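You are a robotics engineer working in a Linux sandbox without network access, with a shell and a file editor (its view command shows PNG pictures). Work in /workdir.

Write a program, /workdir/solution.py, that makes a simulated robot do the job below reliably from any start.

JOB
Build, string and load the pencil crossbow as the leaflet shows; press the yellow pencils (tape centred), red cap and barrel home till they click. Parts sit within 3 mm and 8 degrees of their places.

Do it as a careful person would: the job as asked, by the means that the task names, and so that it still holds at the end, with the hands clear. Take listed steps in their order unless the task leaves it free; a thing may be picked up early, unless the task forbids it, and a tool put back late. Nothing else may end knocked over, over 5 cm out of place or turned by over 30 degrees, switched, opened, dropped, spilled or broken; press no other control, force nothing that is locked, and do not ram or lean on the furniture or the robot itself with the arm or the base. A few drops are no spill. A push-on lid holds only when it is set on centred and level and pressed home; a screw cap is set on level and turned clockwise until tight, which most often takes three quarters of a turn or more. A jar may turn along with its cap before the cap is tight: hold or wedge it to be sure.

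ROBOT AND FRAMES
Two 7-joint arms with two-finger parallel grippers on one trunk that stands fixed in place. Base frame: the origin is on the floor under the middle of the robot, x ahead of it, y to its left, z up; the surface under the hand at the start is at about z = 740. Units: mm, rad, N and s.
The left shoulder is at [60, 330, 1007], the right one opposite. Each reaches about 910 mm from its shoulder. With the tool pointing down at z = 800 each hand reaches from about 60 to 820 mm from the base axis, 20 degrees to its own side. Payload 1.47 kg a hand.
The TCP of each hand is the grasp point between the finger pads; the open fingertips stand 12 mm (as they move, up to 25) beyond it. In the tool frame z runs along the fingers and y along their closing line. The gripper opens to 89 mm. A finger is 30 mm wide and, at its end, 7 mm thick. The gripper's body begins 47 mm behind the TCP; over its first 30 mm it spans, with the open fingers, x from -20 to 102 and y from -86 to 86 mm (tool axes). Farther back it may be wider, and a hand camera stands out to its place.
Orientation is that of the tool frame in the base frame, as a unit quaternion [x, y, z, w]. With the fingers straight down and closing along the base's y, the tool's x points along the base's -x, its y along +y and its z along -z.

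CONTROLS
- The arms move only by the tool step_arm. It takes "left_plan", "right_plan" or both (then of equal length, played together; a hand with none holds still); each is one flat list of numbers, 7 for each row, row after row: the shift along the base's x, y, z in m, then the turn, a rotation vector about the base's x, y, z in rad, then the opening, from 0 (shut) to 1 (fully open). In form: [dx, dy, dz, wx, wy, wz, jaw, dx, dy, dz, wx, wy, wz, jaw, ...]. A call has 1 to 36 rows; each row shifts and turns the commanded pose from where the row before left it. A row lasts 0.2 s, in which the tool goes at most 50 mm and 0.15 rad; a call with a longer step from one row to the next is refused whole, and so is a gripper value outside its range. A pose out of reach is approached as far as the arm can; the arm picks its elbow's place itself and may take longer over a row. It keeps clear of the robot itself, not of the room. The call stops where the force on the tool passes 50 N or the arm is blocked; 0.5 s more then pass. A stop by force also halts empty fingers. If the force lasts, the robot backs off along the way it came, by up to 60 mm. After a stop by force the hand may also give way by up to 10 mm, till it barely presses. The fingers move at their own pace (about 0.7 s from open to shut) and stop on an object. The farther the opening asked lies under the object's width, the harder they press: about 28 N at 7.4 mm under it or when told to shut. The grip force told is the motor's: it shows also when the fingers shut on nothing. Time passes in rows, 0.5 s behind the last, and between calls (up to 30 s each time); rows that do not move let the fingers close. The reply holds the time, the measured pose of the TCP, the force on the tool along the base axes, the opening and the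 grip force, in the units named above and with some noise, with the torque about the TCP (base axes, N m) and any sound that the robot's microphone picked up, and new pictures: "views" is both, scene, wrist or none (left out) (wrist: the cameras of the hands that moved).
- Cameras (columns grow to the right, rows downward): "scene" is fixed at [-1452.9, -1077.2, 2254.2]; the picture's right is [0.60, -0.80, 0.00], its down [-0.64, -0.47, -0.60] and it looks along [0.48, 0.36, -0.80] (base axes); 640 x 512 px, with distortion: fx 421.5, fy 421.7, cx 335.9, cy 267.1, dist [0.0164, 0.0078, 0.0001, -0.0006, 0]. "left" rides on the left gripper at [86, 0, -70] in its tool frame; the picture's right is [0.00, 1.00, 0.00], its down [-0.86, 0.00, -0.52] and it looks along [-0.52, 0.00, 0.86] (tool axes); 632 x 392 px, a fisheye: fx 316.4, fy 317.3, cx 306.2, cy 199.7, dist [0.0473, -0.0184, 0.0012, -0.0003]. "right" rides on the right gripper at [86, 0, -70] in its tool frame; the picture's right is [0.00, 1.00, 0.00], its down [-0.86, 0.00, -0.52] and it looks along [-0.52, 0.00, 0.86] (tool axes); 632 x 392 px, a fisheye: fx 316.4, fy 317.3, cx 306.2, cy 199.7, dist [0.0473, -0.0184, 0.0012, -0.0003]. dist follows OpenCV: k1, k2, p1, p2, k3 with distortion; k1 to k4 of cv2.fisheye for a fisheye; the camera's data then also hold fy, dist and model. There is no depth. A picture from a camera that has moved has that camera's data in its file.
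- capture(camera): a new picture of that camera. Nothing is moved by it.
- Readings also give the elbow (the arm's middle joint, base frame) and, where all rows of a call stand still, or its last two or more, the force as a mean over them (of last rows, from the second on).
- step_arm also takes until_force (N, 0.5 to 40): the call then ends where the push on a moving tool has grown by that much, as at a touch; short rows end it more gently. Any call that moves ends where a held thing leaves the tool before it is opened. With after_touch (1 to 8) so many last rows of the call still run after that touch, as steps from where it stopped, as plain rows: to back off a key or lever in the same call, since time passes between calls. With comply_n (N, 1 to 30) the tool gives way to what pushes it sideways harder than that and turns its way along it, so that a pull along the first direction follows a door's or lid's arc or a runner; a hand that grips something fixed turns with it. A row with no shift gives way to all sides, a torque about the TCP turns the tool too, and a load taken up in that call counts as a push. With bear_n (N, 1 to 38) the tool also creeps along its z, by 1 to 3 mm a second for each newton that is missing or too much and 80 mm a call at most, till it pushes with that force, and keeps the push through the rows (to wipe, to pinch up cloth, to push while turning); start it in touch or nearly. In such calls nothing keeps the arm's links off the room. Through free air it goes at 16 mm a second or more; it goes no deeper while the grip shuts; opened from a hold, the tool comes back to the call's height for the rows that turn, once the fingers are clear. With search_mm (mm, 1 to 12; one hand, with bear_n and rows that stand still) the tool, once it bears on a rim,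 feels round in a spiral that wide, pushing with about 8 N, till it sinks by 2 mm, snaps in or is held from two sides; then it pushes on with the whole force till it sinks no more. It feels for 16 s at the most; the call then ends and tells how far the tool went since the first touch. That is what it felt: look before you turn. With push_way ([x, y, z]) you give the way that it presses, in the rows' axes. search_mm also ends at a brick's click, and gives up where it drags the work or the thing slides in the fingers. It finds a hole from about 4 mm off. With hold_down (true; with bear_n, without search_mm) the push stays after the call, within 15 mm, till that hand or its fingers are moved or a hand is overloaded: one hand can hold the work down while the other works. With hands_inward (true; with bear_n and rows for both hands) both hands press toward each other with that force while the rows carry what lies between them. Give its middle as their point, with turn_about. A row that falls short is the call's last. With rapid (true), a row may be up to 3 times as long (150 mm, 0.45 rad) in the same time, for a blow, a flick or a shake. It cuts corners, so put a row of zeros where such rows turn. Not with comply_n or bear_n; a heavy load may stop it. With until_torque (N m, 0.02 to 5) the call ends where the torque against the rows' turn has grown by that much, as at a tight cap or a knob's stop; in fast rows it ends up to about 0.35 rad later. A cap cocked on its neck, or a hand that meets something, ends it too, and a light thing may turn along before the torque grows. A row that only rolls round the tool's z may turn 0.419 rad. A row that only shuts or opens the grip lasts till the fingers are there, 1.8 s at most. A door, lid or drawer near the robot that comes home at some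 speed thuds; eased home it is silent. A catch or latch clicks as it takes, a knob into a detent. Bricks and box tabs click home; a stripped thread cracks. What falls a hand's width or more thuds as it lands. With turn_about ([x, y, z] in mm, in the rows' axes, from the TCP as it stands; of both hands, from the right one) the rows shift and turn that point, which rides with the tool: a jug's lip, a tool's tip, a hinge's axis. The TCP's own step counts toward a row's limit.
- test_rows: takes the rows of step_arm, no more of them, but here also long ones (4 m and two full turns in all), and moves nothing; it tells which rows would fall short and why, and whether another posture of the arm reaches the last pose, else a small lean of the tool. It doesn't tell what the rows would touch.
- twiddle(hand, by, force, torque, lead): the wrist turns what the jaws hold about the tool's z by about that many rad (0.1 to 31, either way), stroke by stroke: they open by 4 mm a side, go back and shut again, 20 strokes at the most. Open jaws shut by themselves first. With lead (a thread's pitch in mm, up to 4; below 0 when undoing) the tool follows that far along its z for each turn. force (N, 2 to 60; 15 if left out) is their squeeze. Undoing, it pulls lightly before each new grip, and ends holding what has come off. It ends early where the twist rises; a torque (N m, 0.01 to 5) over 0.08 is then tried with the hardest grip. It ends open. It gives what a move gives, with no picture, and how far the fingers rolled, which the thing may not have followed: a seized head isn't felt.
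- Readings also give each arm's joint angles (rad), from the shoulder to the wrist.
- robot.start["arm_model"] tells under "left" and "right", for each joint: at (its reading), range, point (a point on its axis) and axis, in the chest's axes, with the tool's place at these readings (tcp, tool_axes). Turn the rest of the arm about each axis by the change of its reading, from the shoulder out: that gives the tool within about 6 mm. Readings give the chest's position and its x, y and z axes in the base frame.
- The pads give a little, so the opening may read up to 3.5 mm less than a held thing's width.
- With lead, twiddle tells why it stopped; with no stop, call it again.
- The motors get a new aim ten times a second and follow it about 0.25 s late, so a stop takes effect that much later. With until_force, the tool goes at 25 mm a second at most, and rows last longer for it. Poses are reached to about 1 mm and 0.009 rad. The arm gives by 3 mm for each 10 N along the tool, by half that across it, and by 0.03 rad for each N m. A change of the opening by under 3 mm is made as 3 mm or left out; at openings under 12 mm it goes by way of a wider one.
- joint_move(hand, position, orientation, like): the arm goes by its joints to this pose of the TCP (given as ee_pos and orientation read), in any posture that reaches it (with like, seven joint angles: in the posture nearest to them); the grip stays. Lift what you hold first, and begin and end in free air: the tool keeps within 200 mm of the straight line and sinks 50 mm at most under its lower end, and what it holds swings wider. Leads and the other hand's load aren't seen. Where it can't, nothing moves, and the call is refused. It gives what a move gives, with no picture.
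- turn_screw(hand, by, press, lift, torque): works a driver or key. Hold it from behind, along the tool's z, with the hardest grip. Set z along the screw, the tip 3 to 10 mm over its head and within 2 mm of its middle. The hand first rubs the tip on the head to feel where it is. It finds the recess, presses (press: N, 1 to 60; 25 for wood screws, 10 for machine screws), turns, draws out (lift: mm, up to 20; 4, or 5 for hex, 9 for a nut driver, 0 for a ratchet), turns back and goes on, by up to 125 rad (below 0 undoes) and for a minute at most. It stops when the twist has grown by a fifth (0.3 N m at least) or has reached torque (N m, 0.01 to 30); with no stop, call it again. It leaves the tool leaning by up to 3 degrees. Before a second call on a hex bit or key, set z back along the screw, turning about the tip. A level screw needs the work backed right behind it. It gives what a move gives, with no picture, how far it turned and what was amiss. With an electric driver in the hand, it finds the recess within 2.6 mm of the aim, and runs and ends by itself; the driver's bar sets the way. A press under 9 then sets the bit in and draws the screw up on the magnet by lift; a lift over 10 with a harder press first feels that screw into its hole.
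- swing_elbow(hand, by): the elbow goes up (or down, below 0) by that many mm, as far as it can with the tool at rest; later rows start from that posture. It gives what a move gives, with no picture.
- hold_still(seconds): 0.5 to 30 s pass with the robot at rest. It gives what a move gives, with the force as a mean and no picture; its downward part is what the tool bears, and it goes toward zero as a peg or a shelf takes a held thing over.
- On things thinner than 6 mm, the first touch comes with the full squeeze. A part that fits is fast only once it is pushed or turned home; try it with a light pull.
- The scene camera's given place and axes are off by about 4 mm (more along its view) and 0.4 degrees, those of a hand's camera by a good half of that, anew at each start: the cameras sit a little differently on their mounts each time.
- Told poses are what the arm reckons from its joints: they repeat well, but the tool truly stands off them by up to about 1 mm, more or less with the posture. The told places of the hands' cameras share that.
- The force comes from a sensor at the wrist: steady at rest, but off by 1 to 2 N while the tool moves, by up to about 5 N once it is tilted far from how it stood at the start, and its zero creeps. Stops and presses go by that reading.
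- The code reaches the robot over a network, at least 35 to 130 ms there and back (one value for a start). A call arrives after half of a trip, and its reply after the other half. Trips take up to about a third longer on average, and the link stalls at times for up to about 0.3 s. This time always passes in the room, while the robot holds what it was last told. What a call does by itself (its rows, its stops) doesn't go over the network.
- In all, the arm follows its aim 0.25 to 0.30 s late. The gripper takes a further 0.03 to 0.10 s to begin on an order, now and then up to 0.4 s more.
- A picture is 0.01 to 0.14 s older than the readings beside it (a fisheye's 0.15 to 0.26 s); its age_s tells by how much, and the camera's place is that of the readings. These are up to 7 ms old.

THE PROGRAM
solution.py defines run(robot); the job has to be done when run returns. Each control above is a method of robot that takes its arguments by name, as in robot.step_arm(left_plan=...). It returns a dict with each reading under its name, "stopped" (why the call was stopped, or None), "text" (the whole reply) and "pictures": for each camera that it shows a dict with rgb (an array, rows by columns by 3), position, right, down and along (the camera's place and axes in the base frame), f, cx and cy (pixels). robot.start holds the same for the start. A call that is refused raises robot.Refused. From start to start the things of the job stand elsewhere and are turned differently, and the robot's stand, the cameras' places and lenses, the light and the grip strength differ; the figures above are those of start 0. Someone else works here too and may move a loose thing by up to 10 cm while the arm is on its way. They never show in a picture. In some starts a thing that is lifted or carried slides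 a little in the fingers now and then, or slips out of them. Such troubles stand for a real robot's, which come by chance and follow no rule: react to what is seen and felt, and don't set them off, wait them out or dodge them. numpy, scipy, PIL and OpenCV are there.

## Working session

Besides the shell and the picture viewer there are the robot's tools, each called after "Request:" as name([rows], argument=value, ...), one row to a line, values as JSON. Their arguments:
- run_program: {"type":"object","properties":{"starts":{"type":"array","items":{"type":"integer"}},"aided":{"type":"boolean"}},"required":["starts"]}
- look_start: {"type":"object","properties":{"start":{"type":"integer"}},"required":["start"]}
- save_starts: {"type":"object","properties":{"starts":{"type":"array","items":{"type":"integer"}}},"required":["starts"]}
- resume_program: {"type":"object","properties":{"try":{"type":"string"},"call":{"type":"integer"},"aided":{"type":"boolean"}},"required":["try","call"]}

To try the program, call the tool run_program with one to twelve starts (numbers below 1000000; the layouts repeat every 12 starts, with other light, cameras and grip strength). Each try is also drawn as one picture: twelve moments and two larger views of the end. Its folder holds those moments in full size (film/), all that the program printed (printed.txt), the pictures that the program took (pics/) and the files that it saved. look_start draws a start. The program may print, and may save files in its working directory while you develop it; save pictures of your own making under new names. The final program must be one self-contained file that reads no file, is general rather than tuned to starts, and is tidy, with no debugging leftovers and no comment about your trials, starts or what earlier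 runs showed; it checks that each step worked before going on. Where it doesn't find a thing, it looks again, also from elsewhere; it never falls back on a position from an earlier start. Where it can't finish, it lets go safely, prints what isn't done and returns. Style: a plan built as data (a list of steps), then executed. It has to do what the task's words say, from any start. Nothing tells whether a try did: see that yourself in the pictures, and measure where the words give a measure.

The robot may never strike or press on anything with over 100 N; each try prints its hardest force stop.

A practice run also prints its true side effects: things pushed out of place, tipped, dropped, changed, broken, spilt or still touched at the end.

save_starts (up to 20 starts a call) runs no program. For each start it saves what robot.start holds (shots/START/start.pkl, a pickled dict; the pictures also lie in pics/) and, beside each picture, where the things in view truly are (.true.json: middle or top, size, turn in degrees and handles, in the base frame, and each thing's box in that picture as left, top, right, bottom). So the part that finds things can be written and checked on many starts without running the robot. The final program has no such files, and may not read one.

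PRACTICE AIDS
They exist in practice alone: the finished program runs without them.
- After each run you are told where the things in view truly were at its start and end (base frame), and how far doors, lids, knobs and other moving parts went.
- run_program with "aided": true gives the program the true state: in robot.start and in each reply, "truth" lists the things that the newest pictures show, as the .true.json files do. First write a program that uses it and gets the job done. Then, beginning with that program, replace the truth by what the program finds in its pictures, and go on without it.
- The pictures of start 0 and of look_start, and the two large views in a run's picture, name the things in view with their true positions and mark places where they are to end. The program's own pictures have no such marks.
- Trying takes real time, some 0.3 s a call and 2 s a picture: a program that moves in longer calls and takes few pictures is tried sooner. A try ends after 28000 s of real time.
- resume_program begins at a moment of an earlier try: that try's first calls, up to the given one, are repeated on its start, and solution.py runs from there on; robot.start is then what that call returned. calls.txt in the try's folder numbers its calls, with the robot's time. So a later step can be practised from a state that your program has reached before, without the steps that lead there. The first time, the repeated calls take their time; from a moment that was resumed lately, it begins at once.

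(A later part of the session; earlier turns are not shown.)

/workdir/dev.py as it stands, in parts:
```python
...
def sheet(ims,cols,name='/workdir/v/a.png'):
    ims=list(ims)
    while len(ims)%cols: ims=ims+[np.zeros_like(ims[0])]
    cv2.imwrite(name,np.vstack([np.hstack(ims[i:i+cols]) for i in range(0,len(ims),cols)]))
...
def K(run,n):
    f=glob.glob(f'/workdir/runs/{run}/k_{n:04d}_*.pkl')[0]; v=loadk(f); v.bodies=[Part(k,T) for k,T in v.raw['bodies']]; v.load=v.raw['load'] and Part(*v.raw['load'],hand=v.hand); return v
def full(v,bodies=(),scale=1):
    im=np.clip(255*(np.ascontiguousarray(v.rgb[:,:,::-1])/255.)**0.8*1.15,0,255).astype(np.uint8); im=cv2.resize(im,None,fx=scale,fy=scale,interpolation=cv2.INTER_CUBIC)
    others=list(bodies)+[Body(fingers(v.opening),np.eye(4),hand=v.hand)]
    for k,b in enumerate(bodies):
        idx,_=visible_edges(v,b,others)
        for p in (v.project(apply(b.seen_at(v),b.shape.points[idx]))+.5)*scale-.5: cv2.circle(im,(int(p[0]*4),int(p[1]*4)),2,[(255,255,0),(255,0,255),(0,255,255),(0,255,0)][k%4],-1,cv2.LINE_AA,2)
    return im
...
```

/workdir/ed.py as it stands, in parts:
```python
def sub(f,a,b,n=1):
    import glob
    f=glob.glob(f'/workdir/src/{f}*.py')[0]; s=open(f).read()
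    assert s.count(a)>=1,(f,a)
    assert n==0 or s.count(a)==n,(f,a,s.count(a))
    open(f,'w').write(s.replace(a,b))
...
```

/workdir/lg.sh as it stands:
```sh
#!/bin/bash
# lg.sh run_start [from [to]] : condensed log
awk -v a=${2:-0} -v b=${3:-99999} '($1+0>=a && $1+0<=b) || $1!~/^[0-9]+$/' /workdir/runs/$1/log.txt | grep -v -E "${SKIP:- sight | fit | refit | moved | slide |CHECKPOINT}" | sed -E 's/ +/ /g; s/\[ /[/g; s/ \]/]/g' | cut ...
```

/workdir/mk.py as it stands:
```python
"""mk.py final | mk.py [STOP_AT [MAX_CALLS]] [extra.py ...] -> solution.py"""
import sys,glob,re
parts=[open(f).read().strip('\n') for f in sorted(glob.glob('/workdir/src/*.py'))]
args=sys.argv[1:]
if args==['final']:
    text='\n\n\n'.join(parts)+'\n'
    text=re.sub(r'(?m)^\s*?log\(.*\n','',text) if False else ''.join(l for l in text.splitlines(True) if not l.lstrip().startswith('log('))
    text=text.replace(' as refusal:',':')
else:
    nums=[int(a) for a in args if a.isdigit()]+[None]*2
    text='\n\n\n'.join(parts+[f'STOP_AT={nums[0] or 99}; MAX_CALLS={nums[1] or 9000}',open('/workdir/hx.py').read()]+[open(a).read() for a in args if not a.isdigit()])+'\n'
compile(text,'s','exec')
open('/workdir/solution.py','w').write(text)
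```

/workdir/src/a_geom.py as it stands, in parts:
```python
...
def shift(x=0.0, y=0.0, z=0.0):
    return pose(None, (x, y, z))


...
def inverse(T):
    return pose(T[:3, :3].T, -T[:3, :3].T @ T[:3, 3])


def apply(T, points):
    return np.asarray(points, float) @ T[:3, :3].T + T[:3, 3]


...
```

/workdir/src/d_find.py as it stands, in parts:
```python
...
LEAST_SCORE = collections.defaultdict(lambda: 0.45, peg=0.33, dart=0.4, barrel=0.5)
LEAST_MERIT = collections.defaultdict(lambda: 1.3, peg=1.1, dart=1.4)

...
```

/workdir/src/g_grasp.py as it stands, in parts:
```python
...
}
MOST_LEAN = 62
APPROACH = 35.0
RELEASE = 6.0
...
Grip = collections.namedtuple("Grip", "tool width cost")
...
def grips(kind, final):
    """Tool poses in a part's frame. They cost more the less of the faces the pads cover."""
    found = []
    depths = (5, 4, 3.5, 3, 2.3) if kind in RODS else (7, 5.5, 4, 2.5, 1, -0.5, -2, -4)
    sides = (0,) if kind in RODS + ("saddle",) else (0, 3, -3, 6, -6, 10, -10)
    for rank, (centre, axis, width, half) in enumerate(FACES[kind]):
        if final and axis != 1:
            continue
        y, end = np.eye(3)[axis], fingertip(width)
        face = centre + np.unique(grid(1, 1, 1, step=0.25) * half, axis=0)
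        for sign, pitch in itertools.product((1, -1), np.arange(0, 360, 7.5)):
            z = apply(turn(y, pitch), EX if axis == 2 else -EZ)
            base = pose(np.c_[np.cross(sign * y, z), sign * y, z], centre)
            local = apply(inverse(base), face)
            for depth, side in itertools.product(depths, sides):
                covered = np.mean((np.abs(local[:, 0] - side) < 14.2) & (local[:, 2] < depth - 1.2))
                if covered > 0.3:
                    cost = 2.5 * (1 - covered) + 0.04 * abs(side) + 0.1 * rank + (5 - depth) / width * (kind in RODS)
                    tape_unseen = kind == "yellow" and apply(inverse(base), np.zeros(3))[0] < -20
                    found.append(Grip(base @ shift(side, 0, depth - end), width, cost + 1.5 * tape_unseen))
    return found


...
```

```bash
cd /workdir && SKIP="zzz" ./lg.sh 027_start143 1446 1452 ;  SKIP="zzz" ./lg.sh 027_start139 1306 1312; grep -h "choose dart" runs/02[57]_*/log.txt | sed -E 's/ +/ /g' | awk '{print $8,$10,$(NF-2)}' | tr '\n' ';'; export OMP_NUM_THREADS=1; cat > q.py <<'E'
from dev import *
a=K('027_start143',1452); b=K('027_start139',1312); c=K('027_start139',1267); d=K('027_start142',[int(f.split('/k_')[1][:4]) for f in sorted(glob.glob('/workdir/runs/027_start142/k_*sightload.pkl'))][-1])
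sheet([full(v,[x for x in v.bodies if x.kind in('jig','barrel')]) for v in (a,b,c,d)],2)
E
python q.py
```

```text
1452 refit jig 0.34 325
1452 refit jig 0.34 325
1452 FAILURE the jig is not where it was load>mount>enter>sight_load
1452 STEP load dart 3 1888.2
1312 refit jig 0.36 359
1312 refit jig 0.36 359
1312 FAILURE the jig is not where it was load>mount>enter>sight_load
1312 STEP load dart 3 1657.7
left 0.27 -164>-91;left 0.35 -179>-76;left 0.35 -178>-76;left 0.35 -179>-76;left 0.31 -178>-95;left 0.81 -170>-90;left 0.29 -173>-91;left 0.32 -172>-83;left 0.30 -168>-88;right 0.26 -166>-91;left 0.26 -164>-92;left 0.34 -178>-76;left 0.31 -177>-95;right 0.60 75>85;left 1.53 -129>-95;left 1.52 51>85;left 0.86 -170>-89;left 0.29 -173>-91;left 0.38 173>-85;right 0.92 95>94;right 0.58 -85>-85;left 0.97 98>94;right 0.28 -176>-97;left 0.32 -172>-82;left 0.30 -168>-88;right 0.24 -166>-95;left 2.05 84>85;right 2.09 84>85;left 0.51 84>85;left 0.45 84>85;
```

View /workdir/v/a.png

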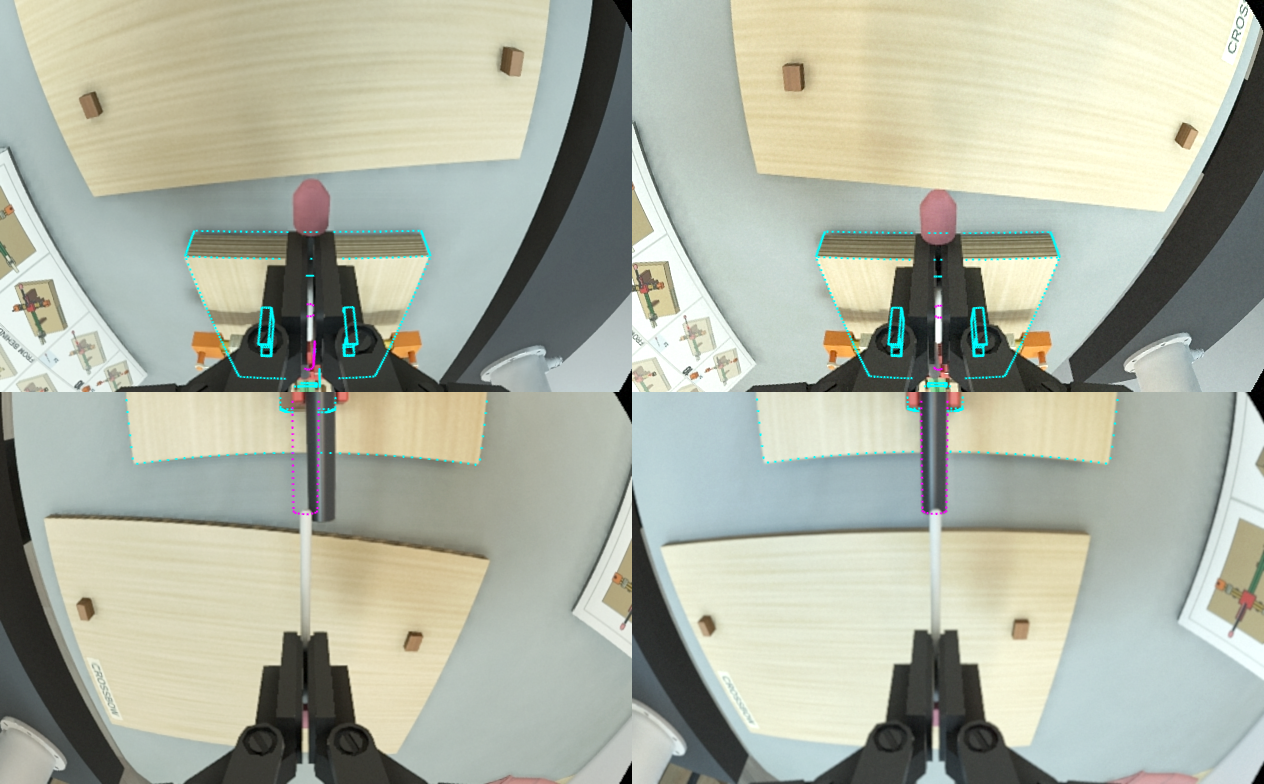

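```bash
cd /workdir && export OMP_NUM_THREADS=1 && cat ed.py && python - <<'E'
from ed import *
sub('g','''                    tape_unseen = kind == "yellow" and apply(inverse(base), np.zeros(3))[0] < -20
                    found.append(Grip(base @ shift(side, 0, depth - end), width, cost + 1.5 * tape_unseen))''',
'''                    found.append(Grip(base @ shift(side, 0, depth - end), width, cost + unseen))''')
sub('g','''            local = apply(inverse(base), face)
''','''            local = apply(inverse(base), face)
            point, unseen = WATCHED.get(kind, (centre, 0))
            unseen *= apply(inverse(base), point)[0] < -20 and (final or kind == "yellow")
''')
sub('g','''MOST_LEAN = 62
''','''# A point that the camera should see ahead of the fingers, and the cost of a grip that hides it
WATCHED = {"yellow": ((0, 0, 0), 1.5), "dart": ((-75, 0, 0), 5)}
MOST_LEAN = 62
''')
sub('g',''' < -20 and (final or kind == "yellow")''',''' < -20 and final''')
sub('d','''lambda: 1.3, peg=1.1, dart=1.4)''','''lambda: 1.3, peg=1.1)''')
E
cat src/a_geom.py | sed -n 1,183p | grep -n "def apply" -A4; cat dry.py | head -60
```

```text
def sub(f,a,b,n=1):
    import glob
    f=glob.glob(f'/workdir/src/{f}*.py')[0]; s=open(f).read()
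    assert s.count(a)>=1,(f,a)
    assert n==0 or s.count(a)==n,(f,a,s.count(a))
    open(f,'w').write(s.replace(a,b))
def block(f,start,end,new):
    import glob
    f=glob.glob(f'/workdir/src/{f}*.py')[0]; s=open(f).read()
    i=s.index(start); j=s.index(end,i+1) if end else len(s)
    open(f,'w').write(s[:i]+new+s[j:])
53:def apply(T, points):
54-    return np.asarray(points, float) @ T[:3, :3].T + T[:3, 3]
55-
56-
57-def unit(v):
"""dry.py [-v] [from=K] S... : kinematic dry run of the plan, perception patched out"""
from p1 import *
import traceback, copy
args=sys.argv[1:]; dev.VERB='-v' in args
FROM=int(([a[5:] for a in args if a.startswith('from=')] or [12])[0]); SEED=int(([a[5:] for a in args if a.startswith('seed=')] or [0])[0]); RESET='reset' in args
G=dev.__dict__
class Refused(Exception): pass
class Robot:
    Refused=Refused
    def __init__(s,k):
        s.start=pickle.load(open(f'/workdir/shots/{k}/start.pkl','rb')); s.rep={k:v for k,v in s.start.items() if k!='pictures'}; s.n=0; s.warn=[]
    def put(s,h,T,jaw=None):
        s.rep=dict(s.rep); a=s.cell.arms[h]; q=a.chain.posture(T)
        s.rep[h+'_ee_pos']=T[:3,3]; s.rep[h+'_orientation']=Rotation.from_matrix(T[:3,:3]).as_quat()
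        if q is not None: s.rep[h+'_joint angles']=q
        if jaw is not None: s.rep[h+'_opening']=jaw*89 if jaw else s.width
    def walk(s,h,plan):
        T=s.cell.arms[h].reading(); out=[]
        for r in np.reshape(plan,(-1,7)): T=nudged(T,np.r_[r[:3]*1000,r[3:6]]); out.append(T)
        return out,r[6]
    def hard(s,h,Ts):
        a=s.cell.arms[h]; last=a.joints()[6]
        for T in Ts:
            w=apply(T,[0,0,-WRIST])-SHOULDER[h]
            if np.linalg.norm(w)>REACH+8: return 'far'
            q=a.chain.posture(T)
            if q is not None:
                if abs(q[6]-last)>3.5: return 'wrist'
                last=q[6]
    def step_arm(s,until_force=None,bear_n=None,hold_down=None,push_way=None,**kw):
        s.n+=1; (k,plan),=kw.items(); h=k[:-5]; Ts,jaw=s.walk(h,plan); stop=None
        names=[f.name for f in traceback.extract_stack()]
        if until_force and names[-4] in('hold_jig','push_home') and np.linalg.norm(plan[:3])<0.0011: Ts=Ts[:5]; stop='touch'
        if until_force and names[-4]=='push_home' and until_force>10: s.cell.rig.clicks+=1
        if s.hard(h,Ts): s.warn.append((s.hard(h,Ts),names[-6:-3]))
        s.put(h,Ts[-1],jaw); s.rep['stopped']=stop; return s.rep
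    def test_rows(s,**kw):
        s.n+=1; (k,plan),=kw.items(); h=k[:-5]; why=s.hard(h,s.walk(h,plan)[0])
        if why: log('   # short',why)
        return {'text':'short' if why else 'every row is in reach'}
    def joint_move(s,hand,position,like,orientation):
        s.n+=1; s.put(hand,pose(Rotation.from_quat(orientation).as_matrix(),position)); s.rep['stopped']=None; return s.rep
Arm.look=lambda s:None
def study(s,guess,arm):
    pass
def mo(s,g,v,r):
    g.score=.8; g.merit=2; return g
Cell.make_out=mo; Cell.survey=lambda s,keep=None:None
Cell.refit=lambda *a,**k:True; G['string_shows']=lambda *a:1
G['last_look']=lambda *a:np.zeros(3); G['sight_load']=lambda *a:None
_pick=pick
def pk(cell,choice,*a,**k):
    cell.rig.robot.width=choice.grip.width; cell.rig.robot.picks.append(f'{choice.arm.hand[0]}{choice.cost:.1f}'); _pick(cell,choice,*a,**k)
G['pick']=pk
_st=stand_twin
def st(cell,arm,R,place):
    o=_st(cell,arm,R,place); o.T=ring_at(turn(EZ,rng.uniform(0,360)),apply(o.T,RING)+np.r_[rng.normal(0,7,2),0])
    if RESET and place[2]>760 and not hasattr(cell,'once'): cell.once=1; o.T=resting_on('tip',turn(EX,90),place)
    return o
G['stand_twin']=st
```

```bash
cd /workdir && export OMP_NUM_THREADS=1 && (timeout 550 python dry.py from=0 0 1 2 3 4 5 > v/d1.txt 2>&1 & timeout 550 python dry.py from=0 6 7 8 9 10 11 > v/d2.txt 2>&1; wait); cat v/d1.txt v/d2.txt | cut -c1-220; cp -r src bak/src_j; python mk.py 99 2000
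```

```text
== layout 0 calls 663 picks r1.1 l0.2 l2.4 l0.1 l2.3 r2.9 r1.6 r1.0 l0.9 l1.8 l1.8 r1.7 l1.0 r1.9 l0.6 warn [] t 16
== layout 1 calls 656 picks r1.2 l0.1 l2.3 l0.2 l2.4 r1.2 r3.4 r1.0 l1.2 r2.1 l1.9 r2.1 r0.7 r1.9 l0.3 warn [] t 14
== layout 2 calls 711 picks r1.1 l0.3 l2.4 l0.2 l2.4 r1.3 r1.0 r0.8 r13.8 r1.4 l1.8 r2.1 l1.9 r1.9 r1.2 r1.9 r0.3 warn [] t 14
== layout 3 calls 658 picks r1.2 l0.2 l2.4 l0.1 l2.3 r1.2 r1.1 r1.5 l1.3 r0.0 l1.8 r1.1 l0.5 r2.6 l0.3 warn [] t 13
== layout 4 calls 677 picks r2.3 l0.1 l2.3 l0.2 l2.3 r1.8 r1.0 r1.2 l1.2 r1.9 l1.8 r1.0 r1.1 r1.9 l0.3 warn [] t 14
== layout 5 calls 701 picks r3.5 l0.1 l2.3 l0.2 l2.4 r1.6 r1.0 r1.6 r13.8 r1.4 l2.2 r3.6 l2.0 r1.2 l1.3 r3.4 l0.9 warn [] t 15
== layout 6 calls 657 picks l2.0 l0.1 l2.3 l0.2 l2.3 r1.3 r1.0 r1.0 l2.0 r0.0 l1.8 r2.0 l1.0 r1.9 l0.3 warn [] t 13
== layout 7 calls 654 picks r1.2 l0.2 l2.4 l0.1 l2.3 l1.5 r1.8 r1.0 l1.4 r2.4 l1.8 r1.8 l1.4 r2.1 l0.4 warn [] t 16
== layout 8 calls 656 picks r2.3 l0.1 l2.3 l0.2 l2.3 r1.7 r1.0 r1.0 l1.1 r1.8 l1.8 r2.2 r0.3 r1.9 r0.3 warn [] t 15
== layout 9 calls 660 picks l1.2 l0.1 l2.3 l0.1 l2.3 r1.7 r1.0 r1.0 l0.6 r2.4 l1.8 r1.1 r0.1 r1.9 l0.3 warn [] t 12
== layout 10 calls 686 picks l1.2 l0.1 l2.3 l0.2 l2.3 r2.2 r1.0 r1.2 r0.7 l1.9 r0.0 l1.8 r0.9 r1.3 r1.9 l0.3 warn [] t 13
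== layout 11 calls 665 picks l1.1 l0.1 l2.3 l0.2 l2.3 r2.8 r0.9 r2.8 l1.3 l2.2 l1.8 r1.5 r0.9 r1.9 r0.3 warn [] t 16
```

Request:
run_program(starts=[144,145,146,147,148,149,150,151,152,153,154,155], aided=true)

```text
start 144: the program ran to its end; ended at 1649 s after 1185 calls; force stops 0; side effects: none; picture: runs/031_start144/film.png
truly, at the start (base frame, mm): crossbow jig middle [391.0, 184.0, 774.0], turned -94.0 degrees; stock pencil middle [384.0, 457.0, 765.0], turned 2.0 degrees; stock pencil middle [385.0, 417.0, 765.0], turned 2.0 degrees; cross saddle middle [350.0, -268.0, 750.0], turned -61.0 degrees; wound band middle [530.0, 201.0, 746.0], turned -32.0 degrees; wound band middle [405.0, -88.0, 755.0], turned -90.0 degrees; banded clothes peg middle [334.0, -55.0, 763.0], turned 116.0 degrees; string tip middle [333.0, 23.0, 751.0], turned 16.0 degrees; string tip middle [350.0, -7.0, 763.0], turned 101.0 degrees; eraser-tipped dart middle [320.0, 375.0, 766.0], turned -178.0 degrees; taped pencil middle [382.0, 537.0, 765.0], turned -88.0 degrees; taped pencil middle [383.0, 497.0, 765.0], turned -88.0 degrees; cross cap middle [551.0, -160.0, 754.0], turned 111.0 degrees; short barrel middle [447.0, 378.0, 765.0], turned 2.0 degrees; clip board middle [400.0, -103.0, 750.0], turned -90.0 degrees; bowstring middle [327.0, 5.0, 753.0]
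truly, at the end (base frame, mm): crossbow jig middle [391.0, 184.0, 774.0], turned -94.0 degrees; stock pencil middle [388.0, 203.0, 804.0], turned -94.0 degrees; stock pencil middle [396.0, 202.0, 804.0], turned -94.0 degrees; cross saddle middle [388.0, 140.0, 798.0], turned -4.0 degrees; wound band middle [334.0, 143.0, 796.0], turned 86.0 degrees; wound band middle [442.0, 136.0, 796.0], turned -94.0 degrees; banded clothes peg middle [398.0, 288.0, 811.0], turned -95.0 degrees; string tip middle [309.0, 145.0, 804.0], turned -94.0 degrees; string tip middle [466.0, 134.0, 804.0], turned 86.0 degrees; eraser-tipped dart middle [383.0, 81.0, 814.0], turned -94.0 degrees; taped pencil middle [388.0, 143.0, 797.0], turned -94.0 degrees; taped pencil middle [388.0, 135.0, 797.0], turned -94.0 degrees; cross cap middle [386.0, 121.0, 810.0], turned -94.0 degrees; short barrel middle [384.0, 91.0, 815.0], turned -94.0 degrees; pencil board middle [374.0, 457.0, 753.0], turned -88.0 degrees; bowstring middle [388.0, 139.0, 816.0]
The crossbow is built, strung and loaded.
calls 1185 cpu 265

start 145: the program ran to its end; ended at 1610 s after 1227 calls; force stops 0; side effects: none; picture: runs/031_start145/film.png
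truly, at the start (base frame, mm): crossbow jig middle [515.0, 84.0, 774.0], turned -91.0 degrees; stock pencil middle [516.0, 369.0, 765.0], turned 16.0 degrees; stock pencil middle [527.0, 331.0, 765.0], turned 16.0 degrees; cross saddle middle [354.0, -292.0, 759.0], turned 41.0 degrees; wound band middle [644.0, 39.0, 746.0], turned 162.0 degrees; wound band middle [505.0, -188.0, 755.0], turned -90.0 degrees; banded clothes peg middle [432.0, -175.0, 763.0], turned 34.0 degrees; string tip middle [565.0, -117.0, 764.0], turned -109.0 degrees; string tip middle [591.0, -126.0, 763.0], turned 82.0 degrees; eraser-tipped dart middle [474.0, 275.0, 766.0], turned -164.0 degrees; taped pencil middle [495.0, 447.0, 765.0], turned -74.0 degrees; taped pencil middle [506.0, 408.0, 765.0], turned -74.0 degrees; cross cap middle [374.0, -365.0, 748.0], turned -178.0 degrees; short barrel middle [596.0, 308.0, 765.0], turned 16.0 degrees; clip board middle [500.0, -203.0, 750.0], turned -90.0 degrees; bowstring middle [573.0, -111.0, 759.0]
truly, at the end (base frame, mm): crossbow jig middle [511.0, 82.0, 774.0], turned -93.0 degrees; stock pencil middle [508.0, 100.0, 804.0], turned -93.0 degrees; stock pencil middle [517.0, 100.0, 804.0], turned -93.0 degrees; cross saddle middle [509.0, 37.0, 798.0], turned 87.0 degrees; wound band middle [456.0, 39.0, 796.0], turned -93.0 degrees; wound band middle [564.0, 34.0, 796.0], turned -92.0 degrees; banded clothes peg middle [517.0, 185.0, 811.0], turned -92.0 degrees; string tip middle [431.0, 41.0, 804.0], turned -93.0 degrees; string tip middle [588.0, 33.0, 804.0], turned 87.0 degrees; eraser-tipped dart middle [506.0, -21.0, 814.0], turned -92.0 degrees; taped pencil middle [509.0, 41.0, 797.0], turned -93.0 degrees; taped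 pencil middle [509.0, 33.0, 797.0], turned -93.0 degrees; cross cap middle [508.0, 18.0, 810.0], turned -93.0 degrees; short barrel middle [507.0, -12.0, 815.0], turned -93.0 degrees; pencil board middle [507.0, 367.0, 753.0], turned -74.0 degrees
399 FAILURE the cap does not go down into its seat lay
The crossbow is built, strung and loaded.
calls 1227 cpu 256

start 146: the program ran to its end; ended at 1996 s after 1423 calls; force stops 0; side effects: none; picture: runs/031_start146/film.png
truly, at the start (base frame, mm): crossbow jig middle [472.0, 41.0, 774.0], turned -93.0 degrees; stock pencil middle [484.0, 309.0, 765.0], turned 7.0 degrees; stock pencil middle [489.0, 270.0, 765.0], turned 7.0 degrees; cross saddle middle [613.0, -85.0, 750.0], turned -12.0 degrees; wound band middle [307.0, -100.0, 746.0], turned -178.0 degrees; wound band middle [455.0, -238.0, 755.0], turned -90.0 degrees; banded clothes peg middle [505.0, -317.0, 758.0], turned -27.0 degrees; string tip middle [658.0, -323.0, 750.0], turned 111.0 degrees; string tip middle [646.0, -377.0, 748.0], turned 127.0 degrees; eraser-tipped dart middle [429.0, 221.0, 766.0], turned -173.0 degrees; taped pencil middle [474.0, 389.0, 765.0], turned -83.0 degrees; taped pencil middle [479.0, 349.0, 765.0], turned -83.0 degrees; cross cap middle [339.0, -424.0, 748.0], turned -28.0 degrees; short barrel middle [554.0, 237.0, 765.0], turned 7.0 degrees; clip board middle [450.0, -253.0, 750.0], turned -90.0 degrees; pencil board middle [474.0, 308.0, 753.0], turned -83.0 degrees
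truly, at the end (base frame, mm): crossbow jig middle [471.0, 40.0, 774.0], turned -93.0 degrees; stock pencil middle [468.0, 59.0, 804.0], turned -93.0 degrees; stock pencil middle [476.0, 59.0, 804.0], turned -93.0 degrees; wound band middle [415.0, -2.0, 796.0], turned -92.0 degrees; wound band middle [523.0, -7.0, 796.0], turned -93.0 degrees; banded clothes peg middle [476.0, 145.0, 811.0], turned -93.0 degrees; string tip middle [547.0, -9.0, 804.0], turned 87.0 degrees; string tip middle [390.0, -1.0, 804.0], turned -93.0 degrees; eraser-tipped dart middle [466.0, -63.0, 814.0], turned -93.0 degrees; taped pencil middle [469.0, -1.0, 797.0], turned -93.0 degrees; taped pencil middle [468.0, -9.0, 797.0], turned -93.0 degrees; cross cap middle [468.0, -24.0, 810.0], turned -93.0 degrees; short barrel middle [466.0, -54.0, 815.0], turned -93.0 degrees; pencil board middle [474.0, 309.0, 753.0], turned -82.0 degrees; clip board middle [450.0, -253.0, 750.0], turned -90.0 degrees
The crossbow is built, strung and loaded.
calls 1423 cpu 291

start 147: the program ran to its end; ended at 1593 s after 1209 calls; force stops 0; side effects: none; picture: runs/031_start147/film.png
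truly, at the start (base frame, mm): crossbow jig middle [531.0, 130.0, 774.0], turned -76.0 degrees; stock pencil middle [494.0, 421.0, 765.0], turned 2.0 degrees; stock pencil middle [495.0, 381.0, 765.0], turned 2.0 degrees; cross saddle middle [690.0, -258.0, 750.0], turned 95.0 degrees; wound band middle [610.0, -324.0, 746.0], turned 137.0 degrees; wound band middle [498.0, -128.0, 755.0], turned -92.0 degrees; banded clothes peg middle [350.0, -219.0, 763.0], turned -49.0 degrees; string tip middle [523.0, -113.0, 763.0], turned 56.0 degrees; string tip middle [587.0, -170.0, 757.0], turned 18.0 degrees; eraser-tipped dart middle [430.0, 339.0, 766.0], turned -178.0 degrees; taped pencil middle [491.0, 501.0, 765.0], turned -88.0 degrees; taped pencil middle [492.0, 461.0, 765.0], turned -88.0 degrees; cross cap middle [577.0, -67.0, 757.0], turned -91.0 degrees; short barrel middle [556.0, 342.0, 765.0], turned 2.0 degrees; pencil board middle [484.0, 420.0, 753.0], turned -88.0 degrees; clip board middle [493.0, -142.0, 750.0], turned -92.0 degrees
truly, at the end (base frame, mm): crossbow jig middle [531.0, 130.0, 774.0], turned -76.0 degrees; stock pencil middle [522.0, 146.0, 804.0], turned -76.0 degrees; stock pencil middle [530.0, 148.0, 804.0], turned -76.0 degrees; cross saddle middle [542.0, 86.0, 798.0], turned 104.0 degrees; wound band middle [594.0, 99.0, 796.0], turned 104.0 degrees; wound band middle [491.0, 73.0, 796.0], turned -76.0 degrees; banded clothes peg middle [505.0, 230.0, 811.0], turned -75.0 degrees; string tip middle [618.0, 106.0, 804.0], turned 104.0 degrees; string tip middle [465.0, 67.0, 804.0], turned -76.0 degrees; eraser-tipped dart middle [557.0, 29.0, 814.0], turned -75.0 degrees; taped pencil middle [541.0, 90.0, 797.0],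 turned -76.0 degrees; taped pencil middle [543.0, 82.0, 797.0], turned -76.0 degrees; cross cap middle [547.0, 68.0, 810.0], turned -76.0 degrees; short barrel middle [554.0, 39.0, 815.0], turned -76.0 degrees; pencil board middle [484.0, 421.0, 753.0], turned -88.0 degrees
800 FAILURE the barrel is not in its place lay>verify
The crossbow is built, strung and loaded.
calls 1209 cpu 236

start 148: the program ran to its end; ended at 1553 s after 1205 calls; force stops 0; side effects: none; picture: runs/031_start148/film.png
truly, at the start (base frame, mm): crossbow jig middle [445.0, 134.0, 774.0], turned -95.0 degrees; stock pencil middle [437.0, 396.0, 765.0], turned 3.0 degrees; stock pencil middle [439.0, 356.0, 765.0], turned 3.0 degrees; cross saddle middle [430.0, -296.0, 758.0], turned -127.0 degrees; wound band middle [307.0, 218.0, 746.0], turned 77.0 degrees; wound band middle [438.0, -167.0, 755.0], turned -89.0 degrees; banded clothes peg middle [336.0, -249.0, 763.0], turned 1.0 degrees; string tip middle [552.0, 13.0, 751.0], turned -65.0 degrees; string tip middle [406.0, -11.0, 751.0], turned -111.0 degrees; eraser-tipped dart middle [374.0, 313.0, 766.0], turned -177.0 degrees; taped pencil middle [433.0, 476.0, 765.0], turned -87.0 degrees; taped pencil middle [435.0, 436.0, 765.0], turned -87.0 degrees; cross cap middle [736.0, -222.0, 748.0], turned 124.0 degrees; short barrel middle [501.0, 318.0, 765.0], turned 3.0 degrees; bowstring middle [479.0, -15.0, 743.0]; clip board middle [433.0, -182.0, 750.0], turned -89.0 degrees
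truly, at the end (base frame, mm): crossbow jig middle [445.0, 133.0, 774.0], turned -95.0 degrees; stock pencil middle [443.0, 152.0, 804.0], turned -95.0 degrees; stock pencil middle [451.0, 151.0, 804.0], turned -95.0 degrees; cross saddle middle [442.0, 89.0, 798.0], turned -95.0 degrees; wound band middle [389.0, 93.0, 796.0], turned 85.0 degrees; wound band middle [496.0, 84.0, 796.0], turned -94.0 degrees; banded clothes peg middle [454.0, 237.0, 811.0], turned -95.0 degrees; string tip middle [520.0, 82.0, 804.0], turned 85.0 degrees; string tip middle [363.0, 96.0, 804.0], turned -95.0 degrees; eraser-tipped dart middle [437.0, 31.0, 814.0], turned -95.0 degrees; taped pencil middle [442.0, 93.0, 797.0], turned -95.0 degrees; taped pencil middle [441.0, 85.0, 797.0], turned -95.0 degrees; cross cap middle [440.0, 70.0, 810.0], turned -95.0 degrees; short barrel middle [438.0, 40.0, 815.0], turned -95.0 degrees; pencil board middle [427.0, 395.0, 753.0], turned -87.0 degrees
446 FAILURE the band is not where it was thread_on>mount>fetch>pick>last_look
The crossbow is built, strung and loaded.
calls 1205 cpu 221

start 149: the program ran to its end; ended at 1642 s after 1225 calls; force stops 0; side effects: none; picture: runs/031_start149/film.png
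truly, at the start (base frame, mm): crossbow jig middle [622.0, 65.0, 774.0], turned -89.0 degrees; stock pencil middle [633.0, 360.0, 765.0], turned 10.0 degrees; stock pencil middle [640.0, 321.0, 765.0], turned 10.0 degrees; cross saddle middle [781.0, -32.0, 750.0], turned 25.0 degrees; wound band middle [528.0, -211.0, 755.0], turned -11.0 degrees; wound band middle [581.0, -189.0, 755.0], turned -94.0 degrees; banded clothes peg middle [634.0, -353.0, 750.0], turned -180.0 degrees; string tip middle [626.0, -81.0, 751.0], turned -23.0 degrees; string tip middle [552.0, -74.0, 753.0], turned -10.0 degrees; eraser-tipped dart middle [581.0, 270.0, 766.0], turned -170.0 degrees; taped pencil middle [618.0, 439.0, 765.0], turned -80.0 degrees; taped pencil middle [626.0, 400.0, 765.0], turned -80.0 degrees; cross cap middle [677.0, -189.0, 757.0], turned 40.0 degrees; short barrel middle [706.0, 291.0, 765.0], turned 10.0 degrees; clip board middle [575.0, -204.0, 750.0], turned -94.0 degrees; bowstring middle [589.0, -61.0, 760.0]
truly, at the end (base frame, mm): crossbow jig middle [622.0, 65.0, 774.0], turned -89.0 degrees; stock pencil middle [618.0, 83.0, 804.0], turned -89.0 degrees; stock pencil middle [626.0, 83.0, 804.0], turned -89.0 degrees; cross saddle middle [624.0, 20.0, 798.0], turned 91.0 degrees; wound band middle [677.0, 20.0, 796.0], turned 91.0 degrees; wound band middle [571.0, 19.0, 796.0], turned -89.0 degrees; banded clothes peg middle [621.0, 168.0, 811.0], turned -89.0 degrees; string tip middle [702.0, 21.0, 804.0], turned 90.0 degrees; string tip middle [545.0, 18.0, 804.0], turned -89.0 degrees; eraser-tipped dart middle [625.0, -39.0, 814.0], turned -89.0 degrees; taped pencil middle [623.0, 24.0, 797.0], turned -89.0 degrees; taped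 pencil middle [623.0, 15.0, 797.0], turned -89.0 degrees; cross cap middle [624.0, 1.0, 810.0], turned -89.0 degrees; short barrel middle [625.0, -29.0, 815.0], turned -88.0 degrees
368 FAILURE the cap slipped out of the fingers lay>carry_over>travel><genexpr>>glide><genexpr>>follow>check_load
The crossbow is built, strung and loaded.
calls 1225 cpu 233

start 150: the program ran to its end; ended at 1952 s after 1436 calls; force stops 0; side effects: none; picture: runs/031_start150/film.png
truly, at the start (base frame, mm): crossbow jig middle [482.0, 93.0, 774.0], turned -91.0 degrees; stock pencil middle [485.0, 366.0, 765.0], turned 7.0 degrees; stock pencil middle [490.0, 327.0, 765.0], turned 7.0 degrees; cross saddle middle [431.0, -72.0, 755.0], turned -92.0 degrees; wound band middle [357.0, 76.0, 746.0], turned 101.0 degrees; wound band middle [436.0, -179.0, 755.0], turned -93.0 degrees; banded clothes peg middle [517.0, -216.0, 763.0], turned 68.0 degrees; string tip middle [369.0, -90.0, 766.0], turned 132.0 degrees; string tip middle [355.0, -235.0, 763.0], turned 129.0 degrees; eraser-tipped dart middle [430.0, 279.0, 766.0], turned -173.0 degrees; taped pencil middle [475.0, 446.0, 765.0], turned -83.0 degrees; taped pencil middle [480.0, 406.0, 765.0], turned -83.0 degrees; cross cap middle [677.0, -305.0, 748.0], turned -110.0 degrees; short barrel middle [555.0, 294.0, 765.0], turned 7.0 degrees; bowstring middle [362.0, -162.0, 775.0]; clip board middle [431.0, -193.0, 750.0], turned -93.0 degrees
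truly, at the end (base frame, mm): crossbow jig middle [479.0, 90.0, 774.0], turned -93.0 degrees; stock pencil middle [476.0, 109.0, 804.0], turned -93.0 degrees; stock pencil middle [484.0, 108.0, 804.0], turned -93.0 degrees; wound band middle [424.0, 48.0, 796.0], turned 87.0 degrees; wound band middle [532.0, 43.0, 796.0], turned -92.0 degrees; banded clothes peg middle [485.0, 194.0, 811.0], turned -93.0 degrees; string tip middle [398.0, 50.0, 804.0], turned -93.0 degrees; string tip middle [555.0, 42.0, 804.0], turned 87.0 degrees; eraser-tipped dart middle [473.0, -14.0, 814.0], turned -92.0 degrees; taped pencil middle [477.0, 50.0, 797.0], turned -93.0 degrees; taped pencil middle [476.0, 41.0, 797.0], turned -93.0 degrees; cross cap middle [475.0, 27.0, 810.0], turned -93.0 degrees; short barrel middle [474.0, -3.0, 815.0], turned -93.0 degrees; pencil board middle [475.0, 365.0, 753.0], turned -83.0 degrees
385 FAILURE the cap does not go down into its seat lay
465 FAILURE what belongs under the cap has moved lay
577 FAILURE the cap does not go down into its seat lay
The crossbow is built, strung and loaded.
calls 1436 cpu 281

start 151: the program ran to its end; ended at 2511 s after 1702 calls; force stops 1, the hardest at 50 N; side effects: none; picture: runs/031_start151/film.png
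truly, at the start (base frame, mm): crossbow jig middle [444.0, 185.0, 774.0], turned -85.0 degrees; stock pencil middle [450.0, 474.0, 765.0], turned -6.0 degrees; stock pencil middle [445.0, 434.0, 765.0], turned -6.0 degrees; cross saddle middle [506.0, -166.0, 759.0], turned -63.0 degrees; wound band middle [266.0, 1.0, 746.0], turned -93.0 degrees; wound band middle [429.0, -76.0, 755.0], turned -92.0 degrees; banded clothes peg middle [364.0, -261.0, 754.0], turned -32.0 degrees; string tip middle [562.0, 81.0, 752.0], turned 5.0 degrees; string tip middle [547.0, 50.0, 748.0], turned -37.0 degrees; eraser-tipped dart middle [375.0, 402.0, 766.0], turned 174.0 degrees; taped pencil middle [459.0, 553.0, 765.0], turned -96.0 degrees; taped pencil middle [454.0, 514.0, 765.0], turned -96.0 degrees; cross cap middle [607.0, 247.0, 748.0], turned -153.0 degrees; short barrel middle [500.0, 387.0, 765.0], turned -6.0 degrees; pencil board middle [440.0, 475.0, 753.0], turned -96.0 degrees; bowstring middle [564.0, 94.0, 751.0]
truly, at the end (base frame, mm): crossbow jig middle [440.0, 181.0, 774.0], turned -88.0 degrees; stock pencil middle [435.0, 199.0, 804.0], turned -88.0 degrees; stock pencil middle [443.0, 200.0, 804.0], turned -88.0 degrees; cross saddle middle [442.0, 137.0, 798.0], turned 2.0 degrees; wound band middle [389.0, 135.0, 796.0], turned -88.0 degrees; wound band middle [496.0, 139.0, 796.0], turned -88.0 degrees; banded clothes peg middle [436.0, 286.0, 811.0], turned -87.0 degrees; string tip middle [520.0, 140.0, 804.0], turned 92.0 degrees; string tip middle [363.0, 133.0, 804.0], turned -88.0 degrees; eraser-tipped dart middle [444.0, 78.0, 814.0], turned -87.0 degrees; taped pencil middle [442.0, 141.0, 797.0], turned -88.0 degrees; taped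 pencil middle [442.0, 132.0, 797.0], turned -88.0 degrees; cross cap middle [442.0, 118.0, 810.0], turned -88.0 degrees; short barrel middle [444.0, 88.0, 815.0], turned -88.0 degrees; pencil board middle [440.0, 475.0, 753.0], turned -96.0 degrees
591 FAILURE the jig is not where it was thread_on>verify>examine
712 FAILURE the peg slipped out of the fingers thread_on>mount>carry_over>travel><genexpr>>glide><genexpr>>follow>check_load
744 FAILURE the peg slipped out of the fingers thread_on>mount>carry_over>travel><genexpr>>glide><genexpr>>follow>check_load
870 FAILURE a hand ran into something straighten>take_anyhow>pick>set_jaw>play>take
1267 FAILURE the tips did not come to stand with their string straight straighten
The crossbow is built, strung and loaded.
calls 1702 cpu 516

start 152: the program ran to its end; ended at 2201 s after 1670 calls; force stops 0; side effects: none; picture: runs/031_start152/film.png
truly, at the start (base frame, mm): crossbow jig middle [394.0, 36.0, 774.0], turned -97.0 degrees; stock pencil middle [394.0, 326.0, 765.0], turned 5.0 degrees; stock pencil middle [397.0, 286.0, 765.0], turned 5.0 degrees; cross saddle middle [403.0, -379.0, 756.0], turned -106.0 degrees; wound band middle [553.0, 83.0, 746.0], turned -82.0 degrees; wound band middle [396.0, -246.0, 755.0], turned -92.0 degrees; banded clothes peg middle [292.0, -184.0, 763.0], turned 158.0 degrees; string tip middle [340.0, -236.0, 767.0], turned -149.0 degrees; string tip middle [313.0, -251.0, 765.0], turned 147.0 degrees; eraser-tipped dart middle [334.0, 240.0, 766.0], turned -175.0 degrees; taped pencil middle [387.0, 405.0, 765.0], turned -85.0 degrees; taped pencil middle [390.0, 366.0, 765.0], turned -85.0 degrees; cross cap middle [504.0, -180.0, 757.0],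 turned 164.0 degrees; short barrel middle [460.0, 250.0, 765.0], turned 5.0 degrees; bowstring middle [330.0, -254.0, 758.0]; crossbow leaflet middle [720.0, 42.0, 873.0], turned -92.0 degrees
truly, at the end (base frame, mm): crossbow jig middle [391.0, 34.0, 774.0], turned -99.0 degrees; stock pencil middle [390.0, 52.0, 804.0], turned -99.0 degrees; stock pencil middle [398.0, 51.0, 804.0], turned -99.0 degrees; wound band middle [333.0, -3.0, 796.0], turned -98.0 degrees; wound band middle [437.0, -18.0, 796.0], turned -97.0 degrees; banded clothes peg middle [407.0, 137.0, 811.0], turned -99.0 degrees; string tip middle [306.0, 1.0, 804.0], turned -99.0 degrees; string tip middle [462.0, -22.0, 804.0], turned 81.0 degrees; eraser-tipped dart middle [375.0, -69.0, 814.0], turned -98.0 degrees; taped pencil middle [385.0, -6.0, 797.0], turned -98.0 degrees; taped pencil middle [384.0, -15.0, 797.0], turned -98.0 degrees; cross cap middle [381.0, -29.0, 810.0], turned -98.0 degrees; short barrel middle [377.0, -59.0, 815.0], turned -99.0 degrees; pencil board middle [384.0, 325.0, 753.0], turned -85.0 degrees; clip board middle [391.0, -262.0, 750.0], turned -91.0 degrees
395 FAILURE what belongs under the cap has moved lay
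523 FAILURE what belongs under the cap has moved lay
651 FAILURE what belongs under the cap has moved lay
The crossbow is built, strung and loaded.
calls 1670 cpu 334

start 153: the program ran to its end; ended at 1638 s after 1205 calls; force stops 0; side effects: none; picture: runs/031_start153/film.png
truly, at the start (base frame, mm): crossbow jig middle [481.0, 129.0, 774.0], turned -83.0 degrees; stock pencil middle [468.0, 427.0, 765.0], turned 8.0 degrees; stock pencil middle [474.0, 387.0, 765.0], turned 8.0 degrees; cross saddle middle [646.0, 34.0, 750.0], turned 79.0 degrees; wound band middle [410.0, -318.0, 746.0], turned -127.0 degrees; wound band middle [455.0, -138.0, 755.0], turned -90.0 degrees; banded clothes peg middle [304.0, 12.0, 754.0], turned -125.0 degrees; string tip middle [651.0, -227.0, 751.0], turned 15.0 degrees; string tip middle [553.0, -239.0, 763.0], turned 61.0 degrees; eraser-tipped dart middle [414.0, 338.0, 766.0], turned -172.0 degrees; taped pencil middle [457.0, 506.0, 765.0], turned -82.0 degrees; taped pencil middle [463.0, 466.0, 765.0], turned -82.0 degrees; cross cap middle [574.0, -293.0, 750.0], turned -56.0 degrees; short barrel middle [539.0, 355.0, 765.0], turned 8.0 degrees; clip board middle [450.0, -153.0, 750.0], turned -90.0 degrees; pencil board middle [459.0, 425.0, 753.0], turned -82.0 degrees
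truly, at the end (base frame, mm): crossbow jig middle [479.0, 127.0, 774.0], turned -84.0 degrees; stock pencil middle [473.0, 145.0, 804.0], turned -84.0 degrees; stock pencil middle [481.0, 145.0, 804.0], turned -84.0 degrees; cross saddle middle [483.0, 83.0, 798.0], turned 96.0 degrees; wound band middle [537.0, 88.0, 796.0], turned -83.0 degrees; wound band middle [432.0, 77.0, 796.0], turned -84.0 degrees; banded clothes peg middle [468.0, 230.0, 811.0], turned -84.0 degrees; string tip middle [405.0, 74.0, 804.0], turned -84.0 degrees; string tip middle [562.0, 90.0, 804.0], turned 96.0 degrees; eraser-tipped dart middle [490.0, 23.0, 814.0], turned -84.0 degrees; taped pencil middle [483.0, 86.0, 797.0], turned -84.0 degrees; taped pencil middle [484.0, 78.0, 797.0], turned -84.0 degrees; cross cap middle [485.0, 64.0, 810.0], turned -84.0 degrees; short barrel middle [489.0, 34.0, 815.0], turned -84.0 degrees; pencil board middle [459.0, 425.0, 753.0], turned -82.0 degrees
113 FAILURE the saddle does not go down into its seat lay
The crossbow is built, strung and loaded.
calls 1205 cpu 214

start 154: the program ran to its end; ended at 1888 s after 1413 calls; force stops 0; side effects: none; picture: runs/031_start154/film.png
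truly, at the start (base frame, mm): crossbow jig middle [476.0, 135.0, 774.0], turned -88.0 degrees; stock pencil middle [479.0, 429.0, 765.0], turned 12.0 degrees; stock pencil middle [487.0, 390.0, 765.0], turned 12.0 degrees; cross saddle middle [290.0, -185.0, 759.0], turned 113.0 degrees; wound band middle [378.0, -338.0, 746.0], turned 87.0 degrees; wound band middle [434.0, -128.0, 755.0], turned -88.0 degrees; banded clothes peg middle [634.0, -228.0, 754.0], turned 80.0 degrees; string tip middle [588.0, -70.0, 763.0], turned -113.0 degrees; string tip middle [573.0, -159.0, 763.0], turned 171.0 degrees; eraser-tipped dart middle [431.0, 336.0, 766.0], turned -168.0 degrees; taped pencil middle [462.0, 507.0, 765.0], turned -78.0 degrees; taped pencil middle [470.0, 468.0, 765.0], turned -78.0 degrees; cross cap middle [309.0, -261.0, 753.0], turned -157.0 degrees; short barrel middle [555.0, 362.0, 765.0], turned 12.0 degrees; clip board middle [429.0, -144.0, 750.0], turned -88.0 degrees; bowstring middle [555.0, -105.0, 764.0]
truly, at the end (base frame, mm): crossbow jig middle [476.0, 135.0, 774.0], turned -88.0 degrees; stock pencil middle [471.0, 153.0, 804.0], turned -88.0 degrees; stock pencil middle [479.0, 153.0, 804.0], turned -88.0 degrees; cross saddle middle [478.0, 90.0, 798.0], turned 92.0 degrees; wound band middle [531.0, 92.0, 796.0], turned 92.0 degrees; wound band middle [426.0, 88.0, 796.0], turned -89.0 degrees; banded clothes peg middle [471.0, 238.0, 811.0], turned -88.0 degrees; string tip middle [399.0, 87.0, 804.0], turned -88.0 degrees; string tip middle [556.0, 92.0, 804.0], turned 92.0 degrees; eraser-tipped dart middle [480.0, 31.0, 814.0], turned -87.0 degrees; taped pencil middle [477.0, 94.0, 797.0], turned -88.0 degrees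; taped pencil middle [478.0, 86.0, 797.0], turned -88.0 degrees; cross cap middle [478.0, 71.0, 810.0], turned -88.0 degrees; short barrel middle [479.0, 41.0, 815.0], turned -88.0 degrees; pencil board middle [469.0, 426.0, 753.0], turned -78.0 degrees
101 FAILURE the saddle is not where it was lay>fetch>pick>last_look
The crossbow is built, strung and loaded.
calls 1413 cpu 272

start 155: the program ran to its end; ended at 2423 s after 1720 calls; force stops 0; side effects: none; picture: runs/031_start155/film.png
truly, at the start (base frame, mm): crossbow jig middle [415.0, 72.0, 774.0], turned -90.0 degrees; stock pencil middle [406.0, 356.0, 765.0], turned 14.0 degrees; stock pencil middle [416.0, 317.0, 765.0], turned 14.0 degrees; cross saddle middle [565.0, 37.0, 750.0], turned -160.0 degrees; wound band middle [259.0, 42.0, 746.0], turned 103.0 degrees; wound band middle [400.0, -193.0, 755.0], turned -90.0 degrees; banded clothes peg middle [336.0, -309.0, 763.0], turned 174.0 degrees; string tip middle [381.0, -163.0, 763.0], turned 20.0 degrees; string tip middle [395.0, -107.0, 765.0], turned 132.0 degrees; eraser-tipped dart middle [362.0, 262.0, 766.0], turned -166.0 degrees; taped pencil middle [387.0, 433.0, 765.0], turned -76.0 degrees; taped pencil middle [396.0, 395.0, 765.0], turned -76.0 degrees; cross cap middle [653.0, -225.0, 748.0], turned -166.0 degrees; short barrel middle [485.0, 292.0, 765.0], turned 14.0 degrees; bowstring middle [398.0, -115.0, 760.0]; clip board middle [395.0, -208.0, 750.0], turned -90.0 degrees
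truly, at the end (base frame, mm): crossbow jig middle [414.0, 71.0, 774.0], turned -91.0 degrees; stock pencil middle [410.0, 89.0, 804.0], turned -91.0 degrees; stock pencil middle [418.0, 89.0, 804.0], turned -91.0 degrees; wound band middle [360.0, 27.0, 796.0], turned 88.0 degrees; wound band middle [467.0, 25.0, 796.0], turned -91.0 degrees; banded clothes peg middle [415.0, 175.0, 811.0], turned -90.0 degrees; string tip middle [335.0, 27.0, 804.0], turned -91.0 degrees; string tip middle [492.0, 25.0, 804.0], turned 89.0 degrees; eraser-tipped dart middle [413.0, -32.0, 814.0], turned -91.0 degrees; taped pencil middle [413.0, 30.0, 797.0], turned -91.0 degrees; taped pencil middle [413.0, 22.0, 797.0], turned -91.0 degrees; cross cap middle [413.0, 7.0, 810.0], turned -91.0 degrees; short barrel middle [413.0, -23.0, 815.0], turned -91.0 degrees; pencil board middle [397.0, 353.0, 753.0], turned -76.0 degrees; clip board middle [395.0, -208.0, 750.0], turned -90.0 degrees
372 FAILURE the cap does not go down into its seat lay
575 FAILURE the band is not where it was thread_on>mount>fetch>pick>last_look
The crossbow is built, strung and loaded.
calls 1720 cpu 406
```

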